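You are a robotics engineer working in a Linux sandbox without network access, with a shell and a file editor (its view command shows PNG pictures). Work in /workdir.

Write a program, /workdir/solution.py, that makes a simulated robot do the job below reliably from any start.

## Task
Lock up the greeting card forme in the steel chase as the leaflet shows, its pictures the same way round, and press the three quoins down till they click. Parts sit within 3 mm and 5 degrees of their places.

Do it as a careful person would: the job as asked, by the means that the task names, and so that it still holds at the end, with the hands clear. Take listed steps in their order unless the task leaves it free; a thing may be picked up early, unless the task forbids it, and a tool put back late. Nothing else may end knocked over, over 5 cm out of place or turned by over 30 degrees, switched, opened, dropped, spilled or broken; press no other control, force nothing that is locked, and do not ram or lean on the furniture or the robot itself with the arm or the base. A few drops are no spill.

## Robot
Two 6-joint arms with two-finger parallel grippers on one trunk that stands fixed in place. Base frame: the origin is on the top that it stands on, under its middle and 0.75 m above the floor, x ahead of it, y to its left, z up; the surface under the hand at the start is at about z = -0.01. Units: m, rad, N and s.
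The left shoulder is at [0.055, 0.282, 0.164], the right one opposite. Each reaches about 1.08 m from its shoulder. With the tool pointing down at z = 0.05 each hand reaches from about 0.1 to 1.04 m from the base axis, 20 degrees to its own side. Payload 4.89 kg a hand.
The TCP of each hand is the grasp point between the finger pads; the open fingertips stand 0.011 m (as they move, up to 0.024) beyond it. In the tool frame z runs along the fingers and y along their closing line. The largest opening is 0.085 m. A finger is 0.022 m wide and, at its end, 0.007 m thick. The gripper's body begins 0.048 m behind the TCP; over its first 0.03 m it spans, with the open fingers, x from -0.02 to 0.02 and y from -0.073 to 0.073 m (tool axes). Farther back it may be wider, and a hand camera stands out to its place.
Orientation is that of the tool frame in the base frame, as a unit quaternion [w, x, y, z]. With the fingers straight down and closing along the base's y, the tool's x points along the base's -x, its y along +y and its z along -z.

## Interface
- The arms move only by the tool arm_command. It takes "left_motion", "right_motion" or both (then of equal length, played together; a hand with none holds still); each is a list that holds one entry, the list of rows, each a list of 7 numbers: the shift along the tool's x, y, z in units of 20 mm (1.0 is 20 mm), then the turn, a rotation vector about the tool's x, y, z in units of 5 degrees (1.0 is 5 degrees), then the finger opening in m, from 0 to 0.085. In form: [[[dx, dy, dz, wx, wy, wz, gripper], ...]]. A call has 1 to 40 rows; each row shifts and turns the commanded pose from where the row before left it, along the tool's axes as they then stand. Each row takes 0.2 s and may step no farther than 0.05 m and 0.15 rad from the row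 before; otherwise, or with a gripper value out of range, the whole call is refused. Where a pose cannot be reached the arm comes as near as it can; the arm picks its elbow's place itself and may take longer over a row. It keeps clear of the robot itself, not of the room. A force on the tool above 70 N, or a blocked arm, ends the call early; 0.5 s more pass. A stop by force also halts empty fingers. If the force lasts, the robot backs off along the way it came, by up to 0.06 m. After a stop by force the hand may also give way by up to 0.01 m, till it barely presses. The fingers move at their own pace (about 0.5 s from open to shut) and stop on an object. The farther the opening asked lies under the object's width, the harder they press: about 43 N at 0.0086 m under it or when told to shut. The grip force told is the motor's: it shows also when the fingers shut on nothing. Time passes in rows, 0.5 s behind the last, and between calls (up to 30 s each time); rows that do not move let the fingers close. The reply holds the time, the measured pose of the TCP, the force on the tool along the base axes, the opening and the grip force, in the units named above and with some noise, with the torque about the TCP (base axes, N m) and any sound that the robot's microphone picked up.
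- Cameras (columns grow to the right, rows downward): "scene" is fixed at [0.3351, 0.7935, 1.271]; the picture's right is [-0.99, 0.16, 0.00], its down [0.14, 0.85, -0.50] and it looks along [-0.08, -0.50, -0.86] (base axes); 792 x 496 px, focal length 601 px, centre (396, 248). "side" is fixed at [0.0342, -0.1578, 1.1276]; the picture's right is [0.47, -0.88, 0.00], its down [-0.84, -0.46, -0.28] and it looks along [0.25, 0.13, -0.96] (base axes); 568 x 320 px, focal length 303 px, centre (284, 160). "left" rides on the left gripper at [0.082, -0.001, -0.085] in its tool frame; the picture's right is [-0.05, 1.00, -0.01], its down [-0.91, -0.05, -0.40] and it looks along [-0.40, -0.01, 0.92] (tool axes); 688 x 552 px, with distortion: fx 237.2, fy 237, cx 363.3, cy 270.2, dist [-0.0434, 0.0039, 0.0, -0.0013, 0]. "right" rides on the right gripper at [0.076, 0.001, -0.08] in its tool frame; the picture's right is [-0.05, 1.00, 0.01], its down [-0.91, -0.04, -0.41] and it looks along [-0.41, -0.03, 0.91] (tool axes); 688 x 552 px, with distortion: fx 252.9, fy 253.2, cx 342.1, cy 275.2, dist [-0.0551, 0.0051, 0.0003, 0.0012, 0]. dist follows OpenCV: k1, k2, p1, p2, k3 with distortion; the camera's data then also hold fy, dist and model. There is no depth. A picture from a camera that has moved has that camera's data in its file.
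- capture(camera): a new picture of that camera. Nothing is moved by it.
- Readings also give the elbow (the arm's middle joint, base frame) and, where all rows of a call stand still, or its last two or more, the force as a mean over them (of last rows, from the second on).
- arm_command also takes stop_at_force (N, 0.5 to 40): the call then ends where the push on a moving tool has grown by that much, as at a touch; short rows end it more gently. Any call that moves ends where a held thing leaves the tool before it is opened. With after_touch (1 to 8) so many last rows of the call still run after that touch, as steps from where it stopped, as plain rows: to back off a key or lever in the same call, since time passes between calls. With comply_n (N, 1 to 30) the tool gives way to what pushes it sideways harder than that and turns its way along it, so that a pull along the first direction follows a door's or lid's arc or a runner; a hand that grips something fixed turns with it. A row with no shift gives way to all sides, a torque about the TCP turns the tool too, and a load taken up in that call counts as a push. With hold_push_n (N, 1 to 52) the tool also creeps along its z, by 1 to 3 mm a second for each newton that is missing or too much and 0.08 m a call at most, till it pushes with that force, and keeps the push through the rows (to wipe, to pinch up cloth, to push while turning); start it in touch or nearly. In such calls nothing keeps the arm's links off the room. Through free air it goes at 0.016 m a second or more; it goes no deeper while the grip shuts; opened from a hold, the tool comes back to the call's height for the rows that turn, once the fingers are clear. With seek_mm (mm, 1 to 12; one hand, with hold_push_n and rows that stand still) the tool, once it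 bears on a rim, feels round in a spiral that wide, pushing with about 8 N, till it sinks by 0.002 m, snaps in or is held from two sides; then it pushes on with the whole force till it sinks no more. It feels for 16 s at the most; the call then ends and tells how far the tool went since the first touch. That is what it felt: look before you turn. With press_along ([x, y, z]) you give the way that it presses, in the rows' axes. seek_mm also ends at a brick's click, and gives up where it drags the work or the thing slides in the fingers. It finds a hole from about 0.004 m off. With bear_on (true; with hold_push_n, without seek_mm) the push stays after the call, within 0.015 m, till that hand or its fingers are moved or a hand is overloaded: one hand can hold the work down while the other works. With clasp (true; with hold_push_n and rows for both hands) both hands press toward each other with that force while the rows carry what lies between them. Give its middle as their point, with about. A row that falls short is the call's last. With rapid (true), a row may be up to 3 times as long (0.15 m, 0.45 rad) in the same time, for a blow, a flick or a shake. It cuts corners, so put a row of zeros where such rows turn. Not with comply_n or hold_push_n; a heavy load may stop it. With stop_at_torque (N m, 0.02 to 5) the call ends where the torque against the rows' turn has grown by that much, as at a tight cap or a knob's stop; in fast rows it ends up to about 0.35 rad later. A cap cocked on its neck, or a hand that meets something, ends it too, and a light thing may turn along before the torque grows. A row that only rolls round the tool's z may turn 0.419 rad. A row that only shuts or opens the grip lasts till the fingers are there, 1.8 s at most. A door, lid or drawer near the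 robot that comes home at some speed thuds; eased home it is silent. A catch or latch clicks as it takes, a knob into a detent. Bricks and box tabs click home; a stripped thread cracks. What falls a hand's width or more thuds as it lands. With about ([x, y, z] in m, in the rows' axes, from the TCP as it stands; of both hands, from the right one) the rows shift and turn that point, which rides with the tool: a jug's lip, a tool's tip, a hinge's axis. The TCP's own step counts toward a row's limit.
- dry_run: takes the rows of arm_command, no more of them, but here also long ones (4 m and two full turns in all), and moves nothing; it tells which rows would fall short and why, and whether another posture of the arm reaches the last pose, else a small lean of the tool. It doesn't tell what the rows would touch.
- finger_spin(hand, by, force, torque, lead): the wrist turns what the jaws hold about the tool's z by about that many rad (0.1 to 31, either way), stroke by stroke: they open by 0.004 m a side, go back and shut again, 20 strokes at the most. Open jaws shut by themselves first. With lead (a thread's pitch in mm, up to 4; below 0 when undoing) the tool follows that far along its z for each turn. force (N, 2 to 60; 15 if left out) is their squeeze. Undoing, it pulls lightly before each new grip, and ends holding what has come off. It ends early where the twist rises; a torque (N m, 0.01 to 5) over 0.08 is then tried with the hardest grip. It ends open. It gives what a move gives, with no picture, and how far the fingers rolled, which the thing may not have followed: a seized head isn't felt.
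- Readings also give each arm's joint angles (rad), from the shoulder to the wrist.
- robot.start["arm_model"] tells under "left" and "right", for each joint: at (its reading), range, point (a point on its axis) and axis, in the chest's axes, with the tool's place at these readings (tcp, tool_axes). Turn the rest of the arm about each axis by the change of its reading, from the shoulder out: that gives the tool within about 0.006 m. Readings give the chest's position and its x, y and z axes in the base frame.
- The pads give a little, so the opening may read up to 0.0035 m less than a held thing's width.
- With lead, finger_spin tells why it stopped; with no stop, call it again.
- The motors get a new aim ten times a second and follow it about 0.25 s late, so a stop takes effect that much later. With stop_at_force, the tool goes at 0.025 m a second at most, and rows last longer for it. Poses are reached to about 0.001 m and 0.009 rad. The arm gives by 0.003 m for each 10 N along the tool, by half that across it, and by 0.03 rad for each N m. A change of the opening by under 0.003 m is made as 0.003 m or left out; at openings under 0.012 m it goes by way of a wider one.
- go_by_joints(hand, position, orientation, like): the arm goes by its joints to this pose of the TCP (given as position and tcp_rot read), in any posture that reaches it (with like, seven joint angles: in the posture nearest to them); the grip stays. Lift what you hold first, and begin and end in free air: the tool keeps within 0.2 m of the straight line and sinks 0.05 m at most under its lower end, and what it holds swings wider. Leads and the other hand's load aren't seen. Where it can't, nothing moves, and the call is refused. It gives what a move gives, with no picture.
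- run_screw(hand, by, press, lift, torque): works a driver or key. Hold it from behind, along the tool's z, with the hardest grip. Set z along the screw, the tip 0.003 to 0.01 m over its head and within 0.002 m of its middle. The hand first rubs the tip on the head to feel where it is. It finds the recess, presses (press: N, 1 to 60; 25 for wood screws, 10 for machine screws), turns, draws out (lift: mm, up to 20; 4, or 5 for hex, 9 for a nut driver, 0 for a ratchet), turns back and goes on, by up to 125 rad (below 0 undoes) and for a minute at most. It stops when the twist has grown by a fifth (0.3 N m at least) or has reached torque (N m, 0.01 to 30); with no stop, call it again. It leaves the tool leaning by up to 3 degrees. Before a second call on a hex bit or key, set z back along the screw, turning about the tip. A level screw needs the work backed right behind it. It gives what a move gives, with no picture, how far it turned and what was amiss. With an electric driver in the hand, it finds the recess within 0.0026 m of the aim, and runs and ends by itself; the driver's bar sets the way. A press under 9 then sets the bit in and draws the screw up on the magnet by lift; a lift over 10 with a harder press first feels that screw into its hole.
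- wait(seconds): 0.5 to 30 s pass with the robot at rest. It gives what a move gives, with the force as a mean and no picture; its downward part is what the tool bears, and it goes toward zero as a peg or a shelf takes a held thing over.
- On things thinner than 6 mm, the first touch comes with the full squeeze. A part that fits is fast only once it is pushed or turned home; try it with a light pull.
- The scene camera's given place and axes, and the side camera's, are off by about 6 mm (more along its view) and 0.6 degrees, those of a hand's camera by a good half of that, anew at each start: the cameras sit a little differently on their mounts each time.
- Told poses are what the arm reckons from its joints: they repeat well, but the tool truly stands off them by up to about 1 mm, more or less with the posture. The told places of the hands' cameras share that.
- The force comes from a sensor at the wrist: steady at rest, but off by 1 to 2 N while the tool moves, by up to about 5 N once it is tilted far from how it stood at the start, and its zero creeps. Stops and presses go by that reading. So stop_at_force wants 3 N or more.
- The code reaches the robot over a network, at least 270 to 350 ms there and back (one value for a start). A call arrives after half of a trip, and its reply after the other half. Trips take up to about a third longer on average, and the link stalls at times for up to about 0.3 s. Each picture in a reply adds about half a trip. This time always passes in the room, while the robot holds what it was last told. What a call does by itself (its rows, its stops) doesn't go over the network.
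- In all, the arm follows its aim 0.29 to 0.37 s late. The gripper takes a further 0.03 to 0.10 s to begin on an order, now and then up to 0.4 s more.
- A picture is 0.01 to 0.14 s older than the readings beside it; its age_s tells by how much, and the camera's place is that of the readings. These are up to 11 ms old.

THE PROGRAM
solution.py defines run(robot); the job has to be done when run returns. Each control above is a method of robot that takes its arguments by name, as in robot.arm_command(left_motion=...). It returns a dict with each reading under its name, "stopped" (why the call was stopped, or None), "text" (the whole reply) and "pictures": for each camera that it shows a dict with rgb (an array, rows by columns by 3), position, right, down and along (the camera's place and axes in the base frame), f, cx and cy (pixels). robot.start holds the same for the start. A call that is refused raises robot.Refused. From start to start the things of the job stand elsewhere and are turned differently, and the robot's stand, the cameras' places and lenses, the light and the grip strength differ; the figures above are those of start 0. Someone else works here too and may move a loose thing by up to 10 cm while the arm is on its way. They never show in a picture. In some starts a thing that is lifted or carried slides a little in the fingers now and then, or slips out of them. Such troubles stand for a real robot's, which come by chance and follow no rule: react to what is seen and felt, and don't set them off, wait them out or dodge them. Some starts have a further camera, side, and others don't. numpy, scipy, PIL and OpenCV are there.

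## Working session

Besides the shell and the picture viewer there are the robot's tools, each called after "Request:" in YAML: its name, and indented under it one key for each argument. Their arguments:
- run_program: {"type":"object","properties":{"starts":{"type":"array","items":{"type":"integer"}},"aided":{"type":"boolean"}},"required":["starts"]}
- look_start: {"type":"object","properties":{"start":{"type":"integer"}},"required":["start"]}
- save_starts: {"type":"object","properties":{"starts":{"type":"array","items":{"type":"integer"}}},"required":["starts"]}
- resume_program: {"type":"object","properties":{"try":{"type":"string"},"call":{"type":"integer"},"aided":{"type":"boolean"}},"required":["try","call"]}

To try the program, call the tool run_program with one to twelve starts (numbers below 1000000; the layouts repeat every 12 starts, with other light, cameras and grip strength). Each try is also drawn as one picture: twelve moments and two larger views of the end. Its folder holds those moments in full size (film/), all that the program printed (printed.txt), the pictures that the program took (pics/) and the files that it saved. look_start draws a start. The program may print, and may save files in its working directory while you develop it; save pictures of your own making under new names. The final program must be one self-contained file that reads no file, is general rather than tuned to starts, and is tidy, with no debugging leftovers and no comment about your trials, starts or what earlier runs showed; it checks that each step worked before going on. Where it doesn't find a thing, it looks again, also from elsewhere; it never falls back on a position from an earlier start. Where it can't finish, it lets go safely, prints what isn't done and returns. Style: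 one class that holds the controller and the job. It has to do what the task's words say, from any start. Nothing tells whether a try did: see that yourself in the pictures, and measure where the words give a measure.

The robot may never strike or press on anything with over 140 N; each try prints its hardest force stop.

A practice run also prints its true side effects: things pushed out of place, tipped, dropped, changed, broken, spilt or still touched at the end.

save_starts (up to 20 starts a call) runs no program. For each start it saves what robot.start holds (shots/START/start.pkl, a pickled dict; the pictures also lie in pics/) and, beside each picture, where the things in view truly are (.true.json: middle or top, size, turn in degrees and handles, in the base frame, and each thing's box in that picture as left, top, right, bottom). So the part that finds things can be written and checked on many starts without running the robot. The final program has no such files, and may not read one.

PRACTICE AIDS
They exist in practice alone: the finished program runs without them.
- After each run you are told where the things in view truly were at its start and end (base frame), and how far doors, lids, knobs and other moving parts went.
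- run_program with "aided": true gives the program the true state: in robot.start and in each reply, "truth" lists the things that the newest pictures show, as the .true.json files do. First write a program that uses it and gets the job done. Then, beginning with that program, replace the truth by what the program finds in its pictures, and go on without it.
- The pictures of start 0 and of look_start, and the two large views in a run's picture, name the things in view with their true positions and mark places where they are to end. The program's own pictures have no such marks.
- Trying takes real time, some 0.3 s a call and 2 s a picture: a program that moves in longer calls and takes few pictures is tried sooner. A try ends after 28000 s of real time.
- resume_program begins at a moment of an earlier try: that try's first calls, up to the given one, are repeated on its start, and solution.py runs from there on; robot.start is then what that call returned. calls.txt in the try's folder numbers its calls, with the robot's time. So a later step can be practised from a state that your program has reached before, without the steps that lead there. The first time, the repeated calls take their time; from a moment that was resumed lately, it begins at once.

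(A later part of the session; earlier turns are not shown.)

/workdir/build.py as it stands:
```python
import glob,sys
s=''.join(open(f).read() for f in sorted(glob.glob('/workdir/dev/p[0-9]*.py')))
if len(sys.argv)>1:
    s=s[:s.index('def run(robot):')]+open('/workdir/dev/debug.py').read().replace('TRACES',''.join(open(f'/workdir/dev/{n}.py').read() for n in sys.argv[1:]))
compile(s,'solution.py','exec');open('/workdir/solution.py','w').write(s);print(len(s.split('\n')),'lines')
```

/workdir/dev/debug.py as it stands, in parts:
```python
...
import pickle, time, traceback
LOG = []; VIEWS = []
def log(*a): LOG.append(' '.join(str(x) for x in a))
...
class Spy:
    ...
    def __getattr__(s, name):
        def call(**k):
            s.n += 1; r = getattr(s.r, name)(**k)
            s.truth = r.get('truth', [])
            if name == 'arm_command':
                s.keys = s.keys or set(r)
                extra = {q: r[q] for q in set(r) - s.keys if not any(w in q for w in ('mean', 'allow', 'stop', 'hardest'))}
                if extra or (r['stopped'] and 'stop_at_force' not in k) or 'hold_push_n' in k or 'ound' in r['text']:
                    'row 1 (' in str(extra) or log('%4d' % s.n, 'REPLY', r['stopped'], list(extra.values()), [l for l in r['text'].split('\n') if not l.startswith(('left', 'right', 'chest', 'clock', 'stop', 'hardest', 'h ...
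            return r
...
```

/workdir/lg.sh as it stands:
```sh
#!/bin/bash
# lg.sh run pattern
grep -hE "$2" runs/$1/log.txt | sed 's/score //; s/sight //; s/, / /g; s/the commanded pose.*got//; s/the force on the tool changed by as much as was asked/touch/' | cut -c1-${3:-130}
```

Request:
run_program:
  starts: [200,201,202,203,204,205,206,207,208,209,210,211]

```text
start 200: the program ran to its end; ended at 1205 s after 461 calls; force stops 0; side effects: none; picture: runs/026_start200/film.png
truly, at the start (base frame, m): long wooden stick middle [0.045, -0.109, 0.0], turned -144.0 degrees; copper lantern die middle [0.411, -0.286, 0.004], turned 171.0 degrees; green spacer middle [0.322, -0.441, 0.001], turned -85.0 degrees; big brass die middle [0.374, -0.582, 0.004], turned 26.0 degrees; green spacer middle [0.407, -0.349, 0.001], turned -168.0 degrees; copper lantern die middle [0.392, -0.144, 0.004], turned 5.0 degrees; long wooden stick middle [0.164, 0.082, 0.0], turned -33.0 degrees; black quad middle [0.098, -0.306, 0.001], turned 165.0 degrees; long brass die middle [0.339, -0.351, 0.004], turned 142.0 degrees; small coin die middle [0.207, -0.364, 0.004], turned 123.0 degrees; black quad middle [0.229, -0.437, 0.001], turned -169.0 degrees; long wooden stick middle [0.271, 0.133, 0.0], turned 94.0 degrees; dark side stick middle [0.173, -0.199, 0.0], turned -173.0 degrees; red spring quoin middle [0.226, 0.344, 0.002], turned -108.0 degrees; red spring quoin middle [0.463, 0.045, 0.002], turned 59.0 degrees; blue spring quoin middle [0.346, 0.119, 0.002], turned -174.0 degrees
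truly, at the end (base frame, m): long wooden stick middle [0.345, -0.121, 0.005], turned 95.0 degrees; copper lantern die middle [0.321, -0.187, 0.008], turned -85.0 degrees; green spacer middle [0.318, -0.162, 0.006], turned -85.0 degrees; big brass die middle [0.315, -0.124, 0.008], turned -85.0 degrees; green spacer middle [0.311, -0.085, 0.006], turned 95.0 degrees; copper lantern die middle [0.309, -0.061, 0.008], turned -85.0 degrees; long wooden stick middle [0.246, -0.131, 0.005], turned -85.0 degrees; black quad middle [0.272, -0.198, 0.006], turned 95.0 degrees; long brass die middle [0.264, -0.117, 0.008], turned -85.0 degrees; small coin die middle [0.269, -0.175, 0.008], turned 95.0 degrees; black quad middle [0.259, -0.06, 0.006], turned -175.0 degrees; long wooden stick middle [0.284, -0.127, 0.005], turned 95.0 degrees; dark side stick middle [0.303, -0.215, 0.005], turned -85.0 degrees; red spring quoin middle [0.228, -0.177, 0.006], turned 95.0 degrees; red spring quoin middle [0.22, -0.093, 0.006], turned -84.0 degrees; blue spring quoin middle [0.305, -0.236, 0.006], turned 96.0 degrees
The forme is locked up and all three quoins have clicked.
calls 461 pictures 75 cpu 117 clock 1205.2

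start 201: the program did not end by itself; ended at 2853 s after 888 calls; force stops 0; side effects: none; picture: runs/026_start201/film.png
truly, at the start (base frame, m): long wooden stick middle [0.479, 0.3, 0.0], turned -4.0 degrees; copper lantern die middle [0.183, -0.356, 0.003], turned -121.0 degrees; green spacer middle [0.53, -0.253, 0.001], turned -173.0 degrees; big brass die middle [0.151, -0.223, 0.003], turned -91.0 degrees; green spacer middle [0.325, 0.154, 0.001], turned -123.0 degrees; copper lantern die middle [0.307, -0.221, 0.003], turned -109.0 degrees; long wooden stick middle [0.337, 0.458, 0.0], turned 142.0 degrees; black quad middle [0.325, 0.244, 0.001], turned -167.0 degrees; long brass die middle [0.354, -0.3, 0.003], turned 177.0 degrees; small coin die middle [0.12, 0.043, 0.003], turned 28.0 degrees; black quad middle [0.235, 0.101, 0.001], turned 124.0 degrees; long wooden stick middle [0.446, 0.169, 0.0], turned -68.0 degrees; dark side stick middle [0.196, 0.297, 0.0], turned 155.0 degrees; red spring quoin middle [0.376, -0.418, 0.001], turned 132.0 degrees; red spring quoin middle [0.478, -0.185, 0.001], turned 94.0 degrees; blue spring quoin middle [0.201, -0.432, 0.001], turned -161.0 degrees
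truly, at the end (base frame, m): long wooden stick middle [0.359, -0.02, 0.005], turned -91.0 degrees; copper lantern die middle [0.306, 0.039, 0.008], turned -90.0 degrees; green spacer middle [0.53, -0.253, 0.001], turned -173.0 degrees; big brass die middle [0.151, -0.223, 0.003], turned -91.0 degrees; green spacer middle [0.325, 0.154, 0.001], turned -123.0 degrees; copper lantern die middle [0.351, -0.122, 0.017], turned -90.0 degrees; long wooden stick middle [0.337, 0.458, 0.0], turned 142.0 degrees; black quad middle [0.325, 0.244, 0.001], turned -167.0 degrees; long brass die middle [0.354, -0.3, 0.003], turned 177.0 degrees; small coin die middle [0.12, 0.043, 0.003], turned 28.0 degrees; black quad middle [0.235, 0.101, 0.001], turned 124.0 degrees; long wooden stick middle [0.446, 0.169, 0.0], turned -68.0 degrees; dark side stick middle [0.196, 0.297, 0.0], turned 155.0 degrees; red spring quoin middle [0.376, -0.418, 0.001], turned 132.0 degrees; red spring quoin middle [0.478, -0.185, 0.001], turned 94.0 degrees; blue spring quoin middle [0.201, -0.432, 0.001], turned -161.0 degrees

start 202: the program ran to its end; ended at 1430 s after 534 calls; force stops 0; side effects: none; picture: runs/026_start202/film.png
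truly, at the start (base frame, m): long wooden stick middle [0.185, 0.271, 0.006], turned -117.0 degrees; copper lantern die middle [0.401, -0.177, 0.009], turned -152.0 degrees; green spacer middle [0.235, 0.46, 0.007], turned 62.0 degrees; big brass die middle [0.392, 0.272, 0.009], turned 125.0 degrees; green spacer middle [0.394, 0.009, 0.007], turned 25.0 degrees; copper lantern die middle [0.252, -0.164, 0.009], turned 179.0 degrees; long wooden stick middle [0.485, 0.432, 0.006], turned 76.0 degrees; black quad middle [0.349, -0.141, 0.007], turned 57.0 degrees; long brass die middle [0.053, 0.28, 0.009], turned 95.0 degrees; small coin die middle [0.163, -0.143, 0.009], turned -166.0 degrees; black quad middle [0.309, -0.331, 0.007], turned 7.0 degrees; long wooden stick middle [0.435, 0.172, 0.006], turned 68.0 degrees; dark side stick middle [0.43, -0.071, 0.006], turned 107.0 degrees; red spring quoin middle [0.097, 0.079, 0.007], turned -82.0 degrees; red spring quoin middle [0.061, -0.164, 0.007], turned 8.0 degrees; blue spring quoin middle [0.296, 0.352, 0.007], turned 19.0 degrees
truly, at the end (base frame, m): long wooden stick middle [0.345, 0.071, 0.011], turned 92.0 degrees; copper lantern die middle [0.314, 0.004, 0.014], turned -88.0 degrees; green spacer middle [0.313, 0.03, 0.012], turned -88.0 degrees; big brass die middle [0.312, 0.071, 0.014], turned -88.0 degrees; green spacer middle [0.311, 0.112, 0.012], turned -88.0 degrees; copper lantern die middle [0.31, 0.138, 0.014], turned -88.0 degrees; long wooden stick middle [0.238, 0.068, 0.011], turned 92.0 degrees; black quad middle [0.257, 0.143, 0.012], turned -88.0 degrees; long brass die middle [0.259, 0.082, 0.014], turned -88.0 degrees; small coin die middle [0.26, 0.02, 0.014], turned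 -178.0 degrees; black quad middle [0.261, -0.004, 0.012], turned -88.0 degrees; long wooden stick middle [0.279, 0.07, 0.011], turned -88.0 degrees; dark side stick middle [0.294, -0.025, 0.011], turned -88.0 degrees; red spring quoin middle [0.216, 0.02, 0.012], turned -89.0 degrees; red spring quoin middle [0.213, 0.111, 0.012], turned 92.0 degrees; blue spring quoin middle [0.294, -0.048, 0.012], turned -89.0 degrees
The forme is locked up and all three quoins have clicked.
calls 534 pictures 100 cpu 141 clock 1430.2

start 203: the program ran to its end; ended at 1078 s after 423 calls; force stops 0; side effects: none; picture: runs/026_start203/film.png
truly, at the start (base frame, m): long wooden stick middle [0.352, 0.212, 0.003], turned -162.0 degrees; copper lantern die middle [0.146, 0.232, 0.006], turned 118.0 degrees; green spacer middle [0.108, -0.255, 0.004], turned 77.0 degrees; big brass die middle [0.442, -0.327, 0.006], turned -40.0 degrees; green spacer middle [0.197, -0.256, 0.004], turned -82.0 degrees; copper lantern die middle [0.301, -0.559, 0.006], turned -132.0 degrees; long wooden stick middle [0.343, 0.082, 0.003], turned -97.0 degrees; black quad middle [0.439, -0.103, 0.004], turned -119.0 degrees; long brass die middle [0.516, -0.276, 0.006], turned 72.0 degrees; small coin die middle [0.286, -0.274, 0.006], turned 179.0 degrees; black quad middle [0.344, -0.482, 0.004], turned -135.0 degrees; long wooden stick middle [0.165, 0.013, 0.003], turned 96.0 degrees; dark side stick middle [0.109, -0.11, 0.003], turned -17.0 degrees; red spring quoin middle [0.195, 0.144, 0.004], turned 48.0 degrees; red spring quoin middle [0.416, -0.206, 0.004], turned -107.0 degrees; blue spring quoin middle [0.434, 0.315, 0.004], turned 110.0 degrees
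truly, at the end (base frame, m): long wooden stick middle [0.297, -0.102, 0.007], turned 97.0 degrees; copper lantern die middle [0.32, -0.036, 0.01], turned -83.0 degrees; green spacer middle [0.323, -0.06, 0.008], turned -83.0 degrees; big brass die middle [0.327, -0.098, 0.01], turned -83.0 degrees; green spacer middle [0.332, -0.136, 0.008], turned -83.0 degrees; copper lantern die middle [0.334, -0.161, 0.01], turned -83.0 degrees; long wooden stick middle [0.357, -0.095, 0.007], turned 97.0 degrees; black quad middle [0.27, -0.036, 0.008], turned -173.0 degrees; long brass die middle [0.277, -0.093, 0.01], turned -83.0 degrees; small coin die middle [0.283, -0.15, 0.01], turned -173.0 degrees; black quad middle [0.286, -0.173, 0.008], turned -173.0 degrees; long wooden stick middle [0.259, -0.107, 0.007], turned -83.0 degrees; dark side stick middle [0.318, -0.189, 0.007], turned -83.0 degrees; red spring quoin middle [0.242, -0.153, 0.009], turned -83.0 degrees; red spring quoin middle [0.232, -0.069, 0.009], turned 97.0 degrees; blue spring quoin middle [0.32, -0.21, 0.009], turned 96.0 degrees
The forme is locked up and all three quoins have clicked.
calls 423 pictures 71 cpu 106 clock 1077.6

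start 204: the program ran to its end; ended at 1249 s after 453 calls; force stops 0; side effects: none; picture: runs/026_start204/film.png
truly, at the start (base frame, m): long wooden stick middle [0.185, 0.17, -0.001], turned 83.0 degrees; copper lantern die middle [0.237, -0.478, 0.002], turned -96.0 degrees; green spacer middle [0.459, -0.072, 0.0], turned 102.0 degrees; big brass die middle [0.296, -0.325, 0.002], turned -115.0 degrees; green spacer middle [0.229, 0.246, 0.0], turned 175.0 degrees; copper lantern die middle [0.375, -0.179, 0.002], turned -116.0 degrees; long wooden stick middle [0.444, 0.071, -0.001], turned -60.0 degrees; black quad middle [0.339, -0.368, 0.0], turned 80.0 degrees; long brass die middle [0.296, -0.216, 0.002], turned 149.0 degrees; small coin die middle [0.101, -0.001, 0.002], turned -111.0 degrees; black quad middle [0.195, -0.329, 0.0], turned -17.0 degrees; long wooden stick middle [0.226, 0.461, -0.001], turned -82.0 degrees; dark side stick middle [0.5, 0.323, -0.001], turned -74.0 degrees; red spring quoin middle [0.462, -0.325, 0.0], turned -135.0 degrees; red spring quoin middle [0.186, 0.298, 0.0], turned 2.0 degrees; blue spring quoin middle [0.488, -0.26, 0.0], turned 118.0 degrees
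truly, at the end (base frame, m): long wooden stick middle [0.305, 0.007, 0.004], turned -82.0 degrees; copper lantern die middle [0.347, -0.054, 0.007], turned -82.0 degrees; green spacer middle [0.343, -0.028, 0.005], turned 98.0 degrees; big brass die middle [0.337, 0.012, 0.007], turned -82.0 degrees; green spacer middle [0.331, 0.053, 0.005], turned 98.0 degrees; copper lantern die middle [0.328, 0.079, 0.007], turned -82.0 degrees; long wooden stick middle [0.265, 0.001, 0.004], turned 98.0 degrees; black quad middle [0.295, -0.068, 0.005], turned -82.0 degrees; long brass die middle [0.283, 0.017, 0.007], turned -82.0 degrees; small coin die middle [0.292, -0.044, 0.007], turned 98.0 degrees; black quad middle [0.274, 0.077, 0.005], turned -82.0 degrees; long wooden stick middle [0.369, 0.016, 0.004], turned -82.0 degrees; dark side stick middle [0.33, -0.085, 0.004], turned -82.0 degrees; red spring quoin middle [0.235, 0.04, 0.005], turned 99.0 degrees; red spring quoin middle [0.248, -0.049, 0.005], turned -82.0 degrees; blue spring quoin middle [0.333, -0.107, 0.005], turned 98.0 degrees
The forme is locked up and all three quoins have clicked.
calls 453 pictures 78 cpu 144 clock 1248.5

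start 205: the program ran to its end; ended at 1272 s after 488 calls; force stops 0; side effects: none; picture: runs/026_start205/film.png
truly, at the start (base frame, m): long wooden stick middle [0.242, -0.389, -0.001], turned 91.0 degrees; copper lantern die middle [0.402, -0.236, 0.002], turned 64.0 degrees; green spacer middle [0.133, -0.31, 0.0], turned 150.0 degrees; big brass die middle [0.004, -0.192, 0.002], turned 82.0 degrees; green spacer middle [-0.073, -0.347, 0.0], turned 118.0 degrees; copper lantern die middle [0.165, -0.361, 0.002], turned -126.0 degrees; long wooden stick middle [0.125, 0.011, -0.001], turned 64.0 degrees; black quad middle [0.349, 0.091, 0.0], turned 62.0 degrees; long brass die middle [0.511, 0.254, 0.002], turned 3.0 degrees; small coin die middle [0.15, 0.141, 0.002], turned 78.0 degrees; black quad middle [0.076, -0.107, 0.0], turned 119.0 degrees; long wooden stick middle [0.545, 0.128, -0.001], turned -168.0 degrees; dark side stick middle [0.261, 0.126, -0.001], turned 151.0 degrees; red spring quoin middle [0.249, 0.289, 0.0], turned 76.0 degrees; red spring quoin middle [0.362, -0.293, 0.0], turned 18.0 degrees; blue spring quoin middle [0.084, -0.193, 0.0], turned -13.0 degrees
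truly, at the end (base frame, m): long wooden stick middle [0.201, -0.102, 0.004], turned -105.0 degrees; copper lantern die middle [0.283, -0.058, 0.007], turned -105.0 degrees; green spacer middle [0.277, -0.082, 0.005], turned 75.0 degrees; big brass die middle [0.267, -0.119, 0.007], turned -105.0 degrees; green spacer middle [0.258, -0.156, 0.005], turned 75.0 degrees; copper lantern die middle [0.251, -0.179, 0.007], turned -105.0 degrees; long wooden stick middle [0.297, -0.127, 0.004], turned -105.0 degrees; black quad middle [0.237, -0.04, 0.005], turned -15.0 degrees; long brass die middle [0.222, -0.095, 0.007], turned -105.0 degrees; small coin die middle [0.208, -0.151, 0.007], turned 75.0 degrees; black quad middle [0.202, -0.173, 0.005], turned 75.0 degrees; long wooden stick middle [0.238, -0.111, 0.004], turned 75.0 degrees; dark side stick middle [0.226, -0.2, 0.004], turned 75.0 degrees; red spring quoin middle [0.168, -0.139, 0.005], turned -105.0 degrees; red spring quoin middle [0.189, -0.057, 0.005], turned 76.0 degrees; blue spring quoin middle [0.22, -0.22, 0.005], turned -105.0 degrees
The forme is locked up and all three quoins have clicked.
calls 488 pictures 85 cpu 96 clock 1272.0

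start 206: the program ran to its end; ended at 1239 s after 489 calls; force stops 0; side effects: none; picture: runs/026_start206/film.png
truly, at the start (base frame, m): long wooden stick middle [0.203, 0.23, 0.002], turned -68.0 degrees; copper lantern die middle [0.226, 0.4, 0.005], turned 102.0 degrees; green spacer middle [0.313, -0.276, 0.003], turned 49.0 degrees; big brass die middle [0.108, -0.298, 0.005], turned -53.0 degrees; green spacer middle [0.362, -0.217, 0.003], turned 68.0 degrees; copper lantern die middle [0.256, -0.202, 0.005], turned -119.0 degrees; long wooden stick middle [0.389, 0.181, 0.002], turned 166.0 degrees; black quad middle [0.15, 0.371, 0.003], turned 103.0 degrees; long brass die middle [0.075, -0.176, 0.005], turned 144.0 degrees; small coin die middle [0.333, -0.456, 0.005], turned 158.0 degrees; black quad middle [0.387, -0.153, 0.003], turned 144.0 degrees; long wooden stick middle [0.345, 0.403, 0.002], turned 41.0 degrees; dark side stick middle [0.254, 0.263, 0.002], turned -1.0 degrees; red spring quoin middle [0.065, 0.276, 0.003], turned 50.0 degrees; red spring quoin middle [0.382, 0.106, 0.003], turned -93.0 degrees; blue spring quoin middle [0.418, -0.022, 0.003], turned 84.0 degrees
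truly, at the end (base frame, m): long wooden stick middle [0.338, 0.015, 0.007], turned -84.0 degrees; copper lantern die middle [0.315, -0.05, 0.01], turned -84.0 degrees; green spacer middle [0.304, 0.051, 0.008], turned -84.0 degrees; big brass die middle [0.308, 0.012, 0.01], turned -84.0 degrees; green spacer middle [0.312, -0.026, 0.008], turned -84.0 degrees; copper lantern die middle [0.301, 0.075, 0.01], turned -84.0 degrees; long wooden stick middle [0.277, 0.009, 0.007], turned 96.0 degrees; black quad middle [0.266, -0.062, 0.008], turned 96.0 degrees; long brass die middle [0.257, 0.018, 0.01], turned -84.0 degrees; small coin die middle [0.263, -0.039, 0.01], turned -174.0 degrees; black quad middle [0.251, 0.076, 0.008], turned 96.0 degrees; long wooden stick middle [0.239, 0.005, 0.007], turned -84.0 degrees; dark side stick middle [0.298, -0.078, 0.007], turned -84.0 degrees; red spring quoin middle [0.222, -0.042, 0.008], turned -84.0 degrees; red spring quoin middle [0.213, 0.043, 0.008], turned 96.0 degrees; blue spring quoin middle [0.3, -0.1, 0.008], turned -84.0 degrees
The forme is locked up and all three quoins have clicked.
calls 489 pictures 82 cpu 107 clock 1238.8

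start 207: the program ran to its end; ended at 1292 s after 474 calls; force stops 0; side effects: none; picture: runs/026_start207/film.png
truly, at the start (base frame, m): long wooden stick middle [0.406, 0.143, 0.002], turned -111.0 degrees; copper lantern die middle [0.22, -0.321, 0.005], turned -1.0 degrees; green spacer middle [0.45, 0.046, 0.003], turned 22.0 degrees; big brass die middle [-0.001, -0.229, 0.005], turned 74.0 degrees; green spacer middle [0.328, 0.026, 0.003], turned -61.0 degrees; copper lantern die middle [0.363, -0.292, 0.005], turned 130.0 degrees; long wooden stick middle [0.172, 0.288, 0.002], turned -158.0 degrees; black quad middle [0.329, -0.402, 0.003], turned 130.0 degrees; long brass die middle [0.263, -0.489, 0.005], turned 103.0 degrees; small coin die middle [0.448, -0.508, 0.005], turned -50.0 degrees; black quad middle [0.312, 0.36, 0.003], turned -145.0 degrees; long wooden stick middle [0.432, 0.321, 0.002], turned 111.0 degrees; dark side stick middle [0.154, -0.017, 0.002], turned -44.0 degrees; red spring quoin middle [0.154, -0.494, 0.003], turned -158.0 degrees; red spring quoin middle [0.2, 0.178, 0.003], turned 87.0 degrees; blue spring quoin middle [0.139, -0.168, 0.003], turned -27.0 degrees
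truly, at the end (base frame, m): long wooden stick middle [0.347, -0.113, 0.007], turned 89.0 degrees; copper lantern die middle [0.315, -0.175, 0.01], turned -91.0 degrees; green spacer middle [0.316, -0.15, 0.008], turned -91.0 degrees; big brass die middle [0.316, -0.112, 0.01], turned -91.0 degrees; green spacer middle [0.317, -0.074, 0.008], turned -91.0 degrees; copper lantern die middle [0.318, -0.049, 0.01], turned -91.0 degrees; long wooden stick middle [0.286, -0.112, 0.007], turned 89.0 degrees; black quad middle [0.269, -0.042, 0.008], turned -1.0 degrees; long brass die middle [0.267, -0.1, 0.01], turned -91.0 degrees; small coin die middle [0.266, -0.157, 0.01], turned -1.0 degrees; black quad middle [0.266, -0.18, 0.008], turned -91.0 degrees; long wooden stick middle [0.248, -0.111, 0.007], turned 89.0 degrees; dark side stick middle [0.295, -0.2, 0.007], turned 89.0 degrees; red spring quoin middle [0.225, -0.155, 0.008], turned 89.0 degrees; red spring quoin middle [0.227, -0.07, 0.008], turned -91.0 degrees; blue spring quoin middle [0.294, -0.221, 0.008], turned -91.0 degrees
The forme is locked up and all three quoins have clicked.
calls 474 pictures 85 cpu 113 clock 1291.5

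start 208: the program ran to its end; ended at 1551 s after 576 calls; force stops 0; side effects: none; picture: runs/026_start208/film.png
truly, at the start (base frame, m): long wooden stick middle [0.307, 0.357, 0.007], turned 108.0 degrees; copper lantern die middle [0.334, -0.328, 0.01], turned -111.0 degrees; green spacer middle [0.473, 0.12, 0.008], turned -55.0 degrees; big brass die middle [0.371, -0.086, 0.01], turned 42.0 degrees; green spacer middle [0.397, 0.258, 0.008], turned -23.0 degrees; copper lantern die middle [0.267, -0.203, 0.01], turned 74.0 degrees; long wooden stick middle [0.407, 0.568, 0.007], turned -15.0 degrees; black quad middle [0.491, 0.416, 0.008], turned -36.0 degrees; long brass die middle [0.467, 0.066, 0.01], turned -168.0 degrees; small coin die middle [0.037, -0.112, 0.01], turned -129.0 degrees; black quad middle [0.305, -0.068, 0.008], turned 87.0 degrees; long wooden stick middle [0.093, 0.239, 0.007], turned 77.0 degrees; dark side stick middle [0.251, -0.116, 0.007], turned 80.0 degrees; red spring quoin middle [0.552, 0.199, 0.008], turned 86.0 degrees; red spring quoin middle [0.376, -0.198, 0.008], turned 170.0 degrees; blue spring quoin middle [0.187, 0.189, 0.008], turned 7.0 degrees
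truly, at the end (base frame, m): long wooden stick middle [0.307, 0.11, 0.011], turned 78.0 degrees; copper lantern die middle [0.325, 0.04, 0.015], turned -102.0 degrees; green spacer middle [0.33, 0.065, 0.012], turned -102.0 degrees; big brass die middle [0.338, 0.104, 0.015], turned -102.0 degrees; green spacer middle [0.346, 0.142, 0.012], turned -102.0 degrees; copper lantern die middle [0.351, 0.167, 0.015], turned -102.0 degrees; long wooden stick middle [0.369, 0.097, 0.011], turned -102.0 degrees; black quad middle [0.302, 0.184, 0.012], turned 168.0 degrees; long brass die middle [0.29, 0.125, 0.015], turned -102.0 degrees; small coin die middle [0.278, 0.067, 0.015], turned -102.0 degrees; black quad middle [0.273, 0.044, 0.012], turned 78.0 degrees; long wooden stick middle [0.269, 0.118, 0.011], turned 78.0 degrees; dark side stick middle [0.3, 0.018, 0.011], turned 78.0 degrees; red spring quoin middle [0.236, 0.077, 0.013], turned 79.0 degrees; red spring quoin middle [0.254, 0.163, 0.013], turned 78.0 degrees; blue spring quoin middle [0.295, -0.004, 0.013], turned -102.0 degrees
The forme is locked up and all three quoins have clicked.
calls 576 pictures 117 cpu 182 clock 1550.6

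start 209: the program ran to its end; ended at 1163 s after 466 calls; force stops 0; side effects: none; picture: runs/026_start209/film.png
truly, at the start (base frame, m): long wooden stick middle [0.261, 0.172, 0.004], turned -95.0 degrees; copper lantern die middle [0.373, -0.293, 0.007], turned 100.0 degrees; green spacer middle [0.221, -0.296, 0.005], turned -11.0 degrees; big brass die middle [0.279, -0.242, 0.007], turned -5.0 degrees; green spacer middle [0.125, 0.18, 0.005], turned 116.0 degrees; copper lantern die middle [0.331, 0.305, 0.007], turned -180.0 degrees; long wooden stick middle [0.181, 0.305, 0.004], turned 98.0 degrees; black quad middle [0.204, -0.422, 0.005], turned 139.0 degrees; long brass die middle [0.02, -0.214, 0.007], turned -8.0 degrees; small coin die middle [0.516, -0.025, 0.007], turned -36.0 degrees; black quad middle [0.394, -0.104, 0.005], turned 160.0 degrees; long wooden stick middle [0.408, 0.128, 0.004], turned -32.0 degrees; dark side stick middle [0.186, -0.021, 0.004], turned -166.0 degrees; red spring quoin middle [0.4, -0.483, 0.005], turned -148.0 degrees; red spring quoin middle [0.132, -0.13, 0.005], turned 77.0 degrees; blue spring quoin middle [0.479, -0.055, 0.005], turned -124.0 degrees
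truly, at the end (base frame, m): long wooden stick middle [0.361, -0.053, 0.008], turned 83.0 degrees; copper lantern die middle [0.34, 0.012, 0.011], turned -97.0 degrees; green spacer middle [0.337, -0.012, 0.009], turned -97.0 degrees; big brass die middle [0.332, -0.049, 0.011], turned -97.0 degrees; green spacer middle [0.327, -0.086, 0.009], turned 83.0 degrees; copper lantern die middle [0.324, -0.11, 0.011], turned -97.0 degrees; long wooden stick middle [0.266, -0.041, 0.008], turned 83.0 degrees; black quad middle [0.276, -0.109, 0.009], turned 83.0 degrees; long brass die middle [0.286, -0.032, 0.011], turned -97.0 degrees; small coin die middle [0.279, -0.087, 0.011], turned -7.0 degrees; black quad middle [0.293, 0.023, 0.009], turned 83.0 degrees; long wooden stick middle [0.303, -0.046, 0.008], turned -97.0 degrees; dark side stick middle [0.302, -0.132, 0.008], turned -97.0 degrees; red spring quoin middle [0.239, -0.081, 0.01], turned 83.0 degrees; red spring quoin middle [0.25, 0.001, 0.01], turned -97.0 degrees; blue spring quoin middle [0.299, -0.152, 0.01], turned 83.0 degrees
The forme is locked up and all three quoins have clicked.
calls 466 pictures 79 cpu 97 clock 1162.9

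start 210: the program ran to its end; ended at 1152 s after 459 calls; force stops 0; side effects: none; picture: runs/026_start210/film.png
truly, at the start (base frame, m): long wooden stick middle [0.15, -0.093, -0.001], turned -106.0 degrees; copper lantern die middle [0.134, 0.185, 0.002], turned 176.0 degrees; green spacer middle [0.278, -0.285, 0.0], turned 120.0 degrees; big brass die middle [0.35, -0.456, 0.002], turned -37.0 degrees; green spacer middle [0.204, -0.268, 0.0], turned 96.0 degrees; copper lantern die middle [0.319, 0.156, 0.002], turned 115.0 degrees; long wooden stick middle [0.415, 0.285, -0.001], turned -93.0 degrees; black quad middle [0.463, -0.097, 0.0], turned -116.0 degrees; long brass die middle [0.37, -0.227, 0.002], turned 68.0 degrees; small coin die middle [0.447, -0.347, 0.002], turned -107.0 degrees; black quad middle [0.465, -0.202, 0.0], turned 14.0 degrees; long wooden stick middle [0.332, 0.349, -0.001], turned -53.0 degrees; dark side stick middle [0.456, 0.071, -0.001], turned 163.0 degrees; red spring quoin middle [0.441, -0.022, 0.0], turned 174.0 degrees; red spring quoin middle [0.457, -0.405, 0.0], turned -67.0 degrees; blue spring quoin middle [0.41, 0.14, 0.0], turned -95.0 degrees
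truly, at the end (base frame, m): long wooden stick middle [0.367, -0.03, 0.003], turned 93.0 degrees; copper lantern die middle [0.341, -0.093, 0.006], turned -87.0 degrees; green spacer middle [0.335, 0.006, 0.004], turned 93.0 degrees; big brass die middle [0.337, -0.031, 0.006], turned -87.0 degrees; green spacer middle [0.339, -0.069, 0.004], turned 93.0 degrees; copper lantern die middle [0.334, 0.031, 0.006], turned -87.0 degrees; long wooden stick middle [0.307, -0.033, 0.003], turned 93.0 degrees; black quad middle [0.285, 0.034, 0.004], turned -177.0 degrees; long brass die middle [0.288, -0.023, 0.006], turned -87.0 degrees; small coin die middle [0.291, -0.079, 0.006], turned 3.0 degrees; black quad middle [0.292, -0.102, 0.004], turned 3.0 degrees; long wooden stick middle [0.27, -0.036, 0.003], turned -87.0 degrees; dark side stick middle [0.323, -0.12, 0.003], turned 93.0 degrees; red spring quoin middle [0.246, 0.003, 0.004], turned 94.0 degrees; red spring quoin middle [0.25, -0.08, 0.004], turned -87.0 degrees; blue spring quoin middle [0.324, -0.141, 0.004], turned -87.0 degrees
The forme is locked up and all three quoins have clicked.
calls 459 pictures 83 cpu 111 clock 1152.0

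start 211: the program ran to its end; ended at 1318 s after 521 calls; force stops 0; side effects: none; picture: runs/026_start211/film.png
truly, at the start (base frame, m): long wooden stick middle [0.342, 0.251, -0.001], turned 85.0 degrees; copper lantern die middle [0.117, 0.101, 0.002], turned 92.0 degrees; green spacer middle [0.138, -0.113, 0.0], turned 33.0 degrees; big brass die middle [0.092, 0.295, 0.002], turned -129.0 degrees; green spacer middle [0.03, 0.193, 0.0], turned 12.0 degrees; copper lantern die middle [0.241, -0.518, 0.002], turned -28.0 degrees; long wooden stick middle [0.185, 0.243, -0.001], turned -98.0 degrees; black quad middle [0.186, -0.328, 0.0], turned 144.0 degrees; long brass die middle [0.225, 0.154, 0.002], turned 88.0 degrees; small coin die middle [0.237, -0.399, 0.002], turned -149.0 degrees; black quad middle [0.392, 0.039, 0.0], turned 136.0 degrees; long wooden stick middle [0.448, 0.224, -0.001], turned 131.0 degrees; dark side stick middle [0.363, -0.207, -0.001], turned 121.0 degrees; red spring quoin middle [0.318, -0.307, 0.0], turned 113.0 degrees; red spring quoin middle [0.249, 0.282, 0.0], turned -61.0 degrees; blue spring quoin middle [0.182, -0.207, 0.0], turned -92.0 degrees
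truly, at the end (base frame, m): long wooden stick middle [0.327, -0.033, 0.004], turned -91.0 degrees; copper lantern die middle [0.296, 0.033, 0.007], turned -91.0 degrees; green spacer middle [0.296, 0.008, 0.005], turned -91.0 degrees; big brass die middle [0.295, -0.032, 0.007], turned -91.0 degrees; green spacer middle [0.295, -0.072, 0.005], turned -91.0 degrees; copper lantern die middle [0.295, -0.097, 0.007], turned -91.0 degrees; long wooden stick middle [0.264, -0.032, 0.004], turned 89.0 degrees; black quad middle [0.243, -0.103, 0.005], turned -1.0 degrees; long brass die middle [0.244, -0.02, 0.007], turned -91.0 degrees; small coin die middle [0.244, -0.08, 0.007], turned 179.0 degrees; black quad middle [0.245, 0.04, 0.005], turned 89.0 degrees; long wooden stick middle [0.225, -0.032, 0.004], turned -91.0 degrees; dark side stick middle [0.274, -0.124, 0.004], turned 89.0 degrees; red spring quoin middle [0.202, 0.01, 0.005], turned 89.0 degrees; red spring quoin middle [0.201, -0.078, 0.005], turned -91.0 degrees; blue spring quoin middle [0.274, -0.146, 0.005], turned 89.0 degrees
The forme is locked up and all three quoins have clicked.
calls 521 pictures 89 cpu 126 clock 1318.0
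```

```bash
cd /workdir; ls runs/026_start201 runs/026_start201/pics | head -20; ls runs/026_start201/pics | wc -l; cat runs/026_start201/printed.txt; awk '{d=$2-p; p=$2; if (d>25) printf "%s:%d ", $1, d}' runs/026_start201/calls.txt; tail -3 runs/026_start201/calls.txt
```

```text
runs/026_start201:
calls.txt
film
film.png
pics
printed.txt
solution.py

runs/026_start201/pics:
000_left.json
000_left.png
000_right.json
000_right.png
000_scene.json
000_scene.png
000_side.json
000_side.png
006_left.json
006_left.png
009_left.json
490
27:31 664:32 669:31 679:31 684:31 694:31 699:31 709:32 715:31 725:31 732:31 742:31 747:31 757:32 762:31 772:31 778:32 788:31 793:31 803:32 809:31 819:32 825:31 835:32 841:31 851:32 856:32 866:32 872:32 882:32 886 2848.7 s arm_command
887 2851.2 s arm_command
888 2852.4 s arm_command
```

View /workdir/runs/026_start201/film.png

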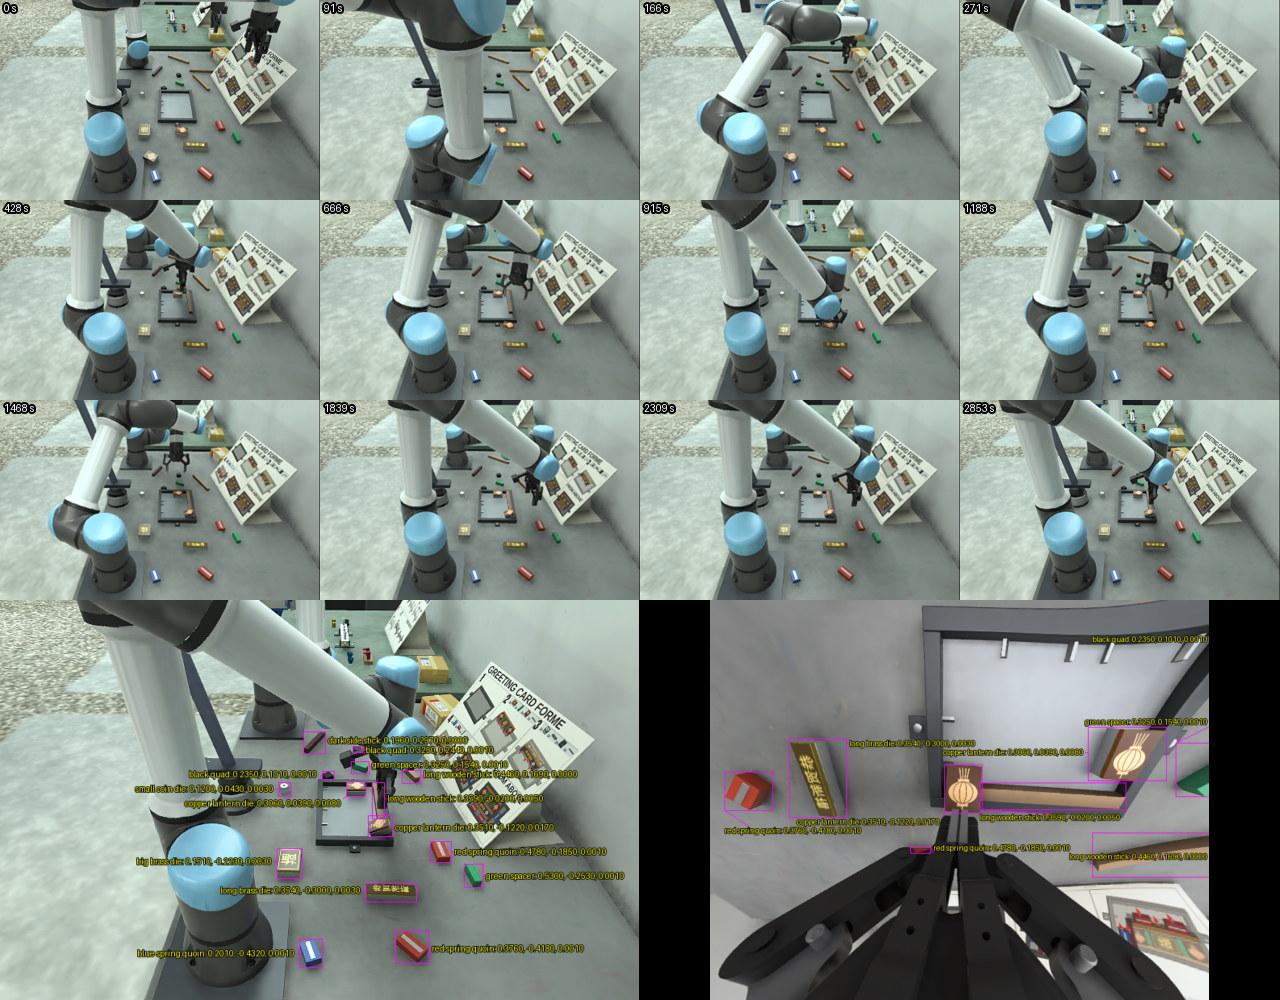

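```bash
cd /workdir && python - <<'E'
s=open('dev/debug.py').read()
s=s.replace("            s.n += 1; r = getattr","            assert s.n < LIMIT and time.process_time() < 1200, 'limit'\n            s.n += 1; r = getattr").replace("LOG = []; VIEWS = []","LOG = []; VIEWS = []; LIMIT = 1100")
open('dev/debug.py','w').write(s)
open('dev/limit.py','w').write('LIMIT = 230\n')
E
python build.py traces limit
```

```text
2060 lines
```

Request:
run_program:
  starts: [201]
  aided: true

```text
start 201: the program ran to its end; ended at 591 s after 230 calls; force stops 0; side effects: none; picture: runs/027_start201/film.png
truly, at the start (base frame, m): long wooden stick middle [0.479, 0.3, 0.0], turned -4.0 degrees; copper lantern die middle [0.183, -0.356, 0.003], turned -121.0 degrees; green spacer middle [0.53, -0.253, 0.001], turned -173.0 degrees; big brass die middle [0.151, -0.223, 0.003], turned -91.0 degrees; green spacer middle [0.325, 0.154, 0.001], turned -123.0 degrees; copper lantern die middle [0.307, -0.221, 0.003], turned -109.0 degrees; long wooden stick middle [0.337, 0.458, 0.0], turned 142.0 degrees; black quad middle [0.325, 0.244, 0.001], turned -167.0 degrees; long brass die middle [0.354, -0.3, 0.003], turned 177.0 degrees; small coin die middle [0.12, 0.043, 0.003], turned 28.0 degrees; black quad middle [0.235, 0.101, 0.001], turned 124.0 degrees; long wooden stick middle [0.446, 0.169, 0.0], turned -68.0 degrees; dark side stick middle [0.196, 0.297, 0.0], turned 155.0 degrees; red spring quoin middle [0.376, -0.418, 0.001], turned 132.0 degrees; red spring quoin middle [0.478, -0.185, 0.001], turned 94.0 degrees; blue spring quoin middle [0.201, -0.432, 0.001], turned -161.0 degrees
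truly, at the end (base frame, m): long wooden stick middle [0.359, -0.02, 0.005], turned -91.0 degrees; copper lantern die middle [0.329, 0.046, 0.008], turned -91.0 degrees; green spacer middle [0.328, -0.058, 0.006], turned 89.0 degrees; big brass die middle [0.328, -0.019, 0.008], turned -91.0 degrees; green spacer middle [0.329, 0.02, 0.006], turned 89.0 degrees; copper lantern die middle [0.327, -0.084, 0.008], turned -91.0 degrees; long wooden stick middle [0.337, 0.458, 0.0], turned 142.0 degrees; black quad middle [0.325, 0.244, 0.001], turned -167.0 degrees; long brass die middle [0.354, -0.3, 0.003], turned 177.0 degrees; small coin die middle [0.12, 0.043, 0.003], turned 28.0 degrees; black quad middle [0.235, 0.101, 0.001], turned 124.0 degrees; long wooden stick middle [0.297, -0.019, 0.005], turned -90.0 degrees; dark side stick middle [0.196, 0.297, 0.0], turned 155.0 degrees; red spring quoin middle [0.376, -0.418, 0.001], turned 132.0 degrees; red spring quoin middle [0.478, -0.185, 0.001], turned 94.0 degrees; blue spring quoin middle [0.201, -0.432, 0.001], turned -161.0 degrees
n.py", line 2006, in new
    t = time.process_time(); r = old(self, *a, **k)
                                 ~~~^^^^^^^^^^^^^^^
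  File "solution.py", line 1374, in snap
    view = make_view(self.listen(self.robot.capture(camera=hand))["pictures"][hand])
                                 ~~~~~~~~~~~~~~~~~~^^^^^^^^^^^^^
  File "solution.py", line 2017, in call
    assert s.n < LIMIT and time.process_time() < 1200, 'limit'
           ^^^^^^^^^^^^^^^^^^^^^^^^^^^^^^^^^^^^^^^^^^
AssertionError: limit

calls 230 pictures 45 cpu 78 clock 590.6
```

```bash
cd /workdir; ./lg.sh 027_start201 '.' 170 | head -70
```

```text
  20 l calibrate [293.4 -40.6 -4.4] yaw -0.42 scale 0.9890 0.96 n 7 (6s)
  45 r calibrate [293.7 -41.1 -4.1] yaw -0.65 scale 0.9892 0.92 n 7 (6s)
  51 r survey [('coin die' [119.7 42.7] 0.2)] n=16 fixtures 3 (60s)
  53 r look_closely long stick True [478.9 299.7 -0.9] 0.90 cost 1.5 
  57 r pick True open-width 0.2 rolled False 
  60 r lower short -1.0 
  64 r measure True 0.67 0.73 at [47.1 17.7] yaw -0.3 
  70 r push 0 True [1.2 -4.1] 
  75 r push 1 True [1.2 1.0] 
  77 r measure True 0.94 0.77 at [65.4 22.0] yaw 0.0 
  77 r seat 0 True [0.2 0.3] 
  79 r look_closely lantern die True [182.8 -356.5 2.2] 0.88 cost 4.7 
  84 r pick True open-width 0.3 rolled False 
  87 r lower short -0.7 
  91 r measure True 0.95 1.00 at [11.0 80.5] yaw 0.2 
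  95 r push 0 True [1.2 -6.5] 
  99 r push 1 True [1.2 1.4] 
 101 r measure True 0.69 1.00 at [33.8 87.3] yaw -0.4 
 101 r seat 1 True [0.2 0.3] 
 103 r look_closely green spacer True [324.5 153.8 0.0] 0.96 cost 1.5 
 109 r pick True open-width 0.2 rolled False 
 111 r lower short -0.2 
 115 r measure True 0.96 1.00 at [28.4 38.9] yaw -0.1 
 120 r push 1 True [-5.2 1.6] 
 124 r push 0 True [1.3 1.6] 
 126 r measure True 0.96 1.00 at [33.7 61.5] yaw 0.1 
 126 r seat 2 True [0.1 0.2] 
 140 l locate exam big die at [150.2 -222.9 1.7] up [-0.  0.  1.] e0.31 c0.91 f0.93 n5 
 140 l look_closely big die True [150.2 -222.9 1.7] 1.24 cost 2.0 (5s)
 144 l pick True open-width 0.3 rolled False 
 146 l lower short 4.6 
 150 l measure True 0.91 1.00 at [14.5 15.5] yaw 0.0 
 155 l push 0 True [1.6 -6.2] 
 159 l push 1 True [1.6 1.9] 
 161 l measure True 0.90 1.00 at [33.6 21.9] yaw 0.4 
 161 l seat 3 True [-0.1 0.1] 
 163 l look_closely green spacer True [529.8 -252.0 0.0] 0.96 cost 1.5 
 168 l pick True open-width 0.2 rolled False 
 171 l lower short -0.6 
 175 l measure True 0.96 1.00 at [28.8 -42.4] yaw -0.0 
 179 l push 1 True [-4.8 2.2] 
 183 l push 0 True [1.8 2.2] 
 185 l measure True 0.67 0.75 at [34.5 -16.8] yaw 0.0 
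 185 l seat 4 True [0.8 1.0] 
 187 l look_closely lantern die True [306.6 -221.0 2.2] 0.97 cost 1.7 
 191 l pick True open-width 0.3 rolled False 
 194 l lower short 3.4 
 198 l measure True 0.90 1.00 at [14.8 -49.9] yaw 0.1 
 203 l push 0 True [1.5 -6.4] 
 207 l push 1 True [1.5 2.5] 
 209 l measure True 0.71 1.00 at [34.1 -42.2] yaw 0.2 
 209 l seat 5 True [0.5 1.3] 
 211 l look_closely long stick True [445.9 169.3 -0.9] 0.90 cost 1.5 
 215 l pick True open-width 0.2 rolled False 
 217 l lower short 0.2 
 221 l measure True 0.67 0.75 at [-21.5 17.5] yaw 0.2 
 225 l push 0 True [2.0 -4.3] 
 229 l push 1 True [2.0 1.0] 
Traceback (most recent call last):
  File "solution.py" line 2056 in run
    try: job.work()
         ~~~~~~~~^^
  File "solution.py" line 1989 in work
    faults = self.lock_up()
  File "solution.py" line 1975 in lock_up
    self.advance()
    ~~~~~~~~~~~~^^
  File "solution.py" line 1932 in advance
    if plan.into_chase and (self.seat(part index) or part.clicked):
                            ~~~~~~~~~^^^^^^^^^^^^^
```

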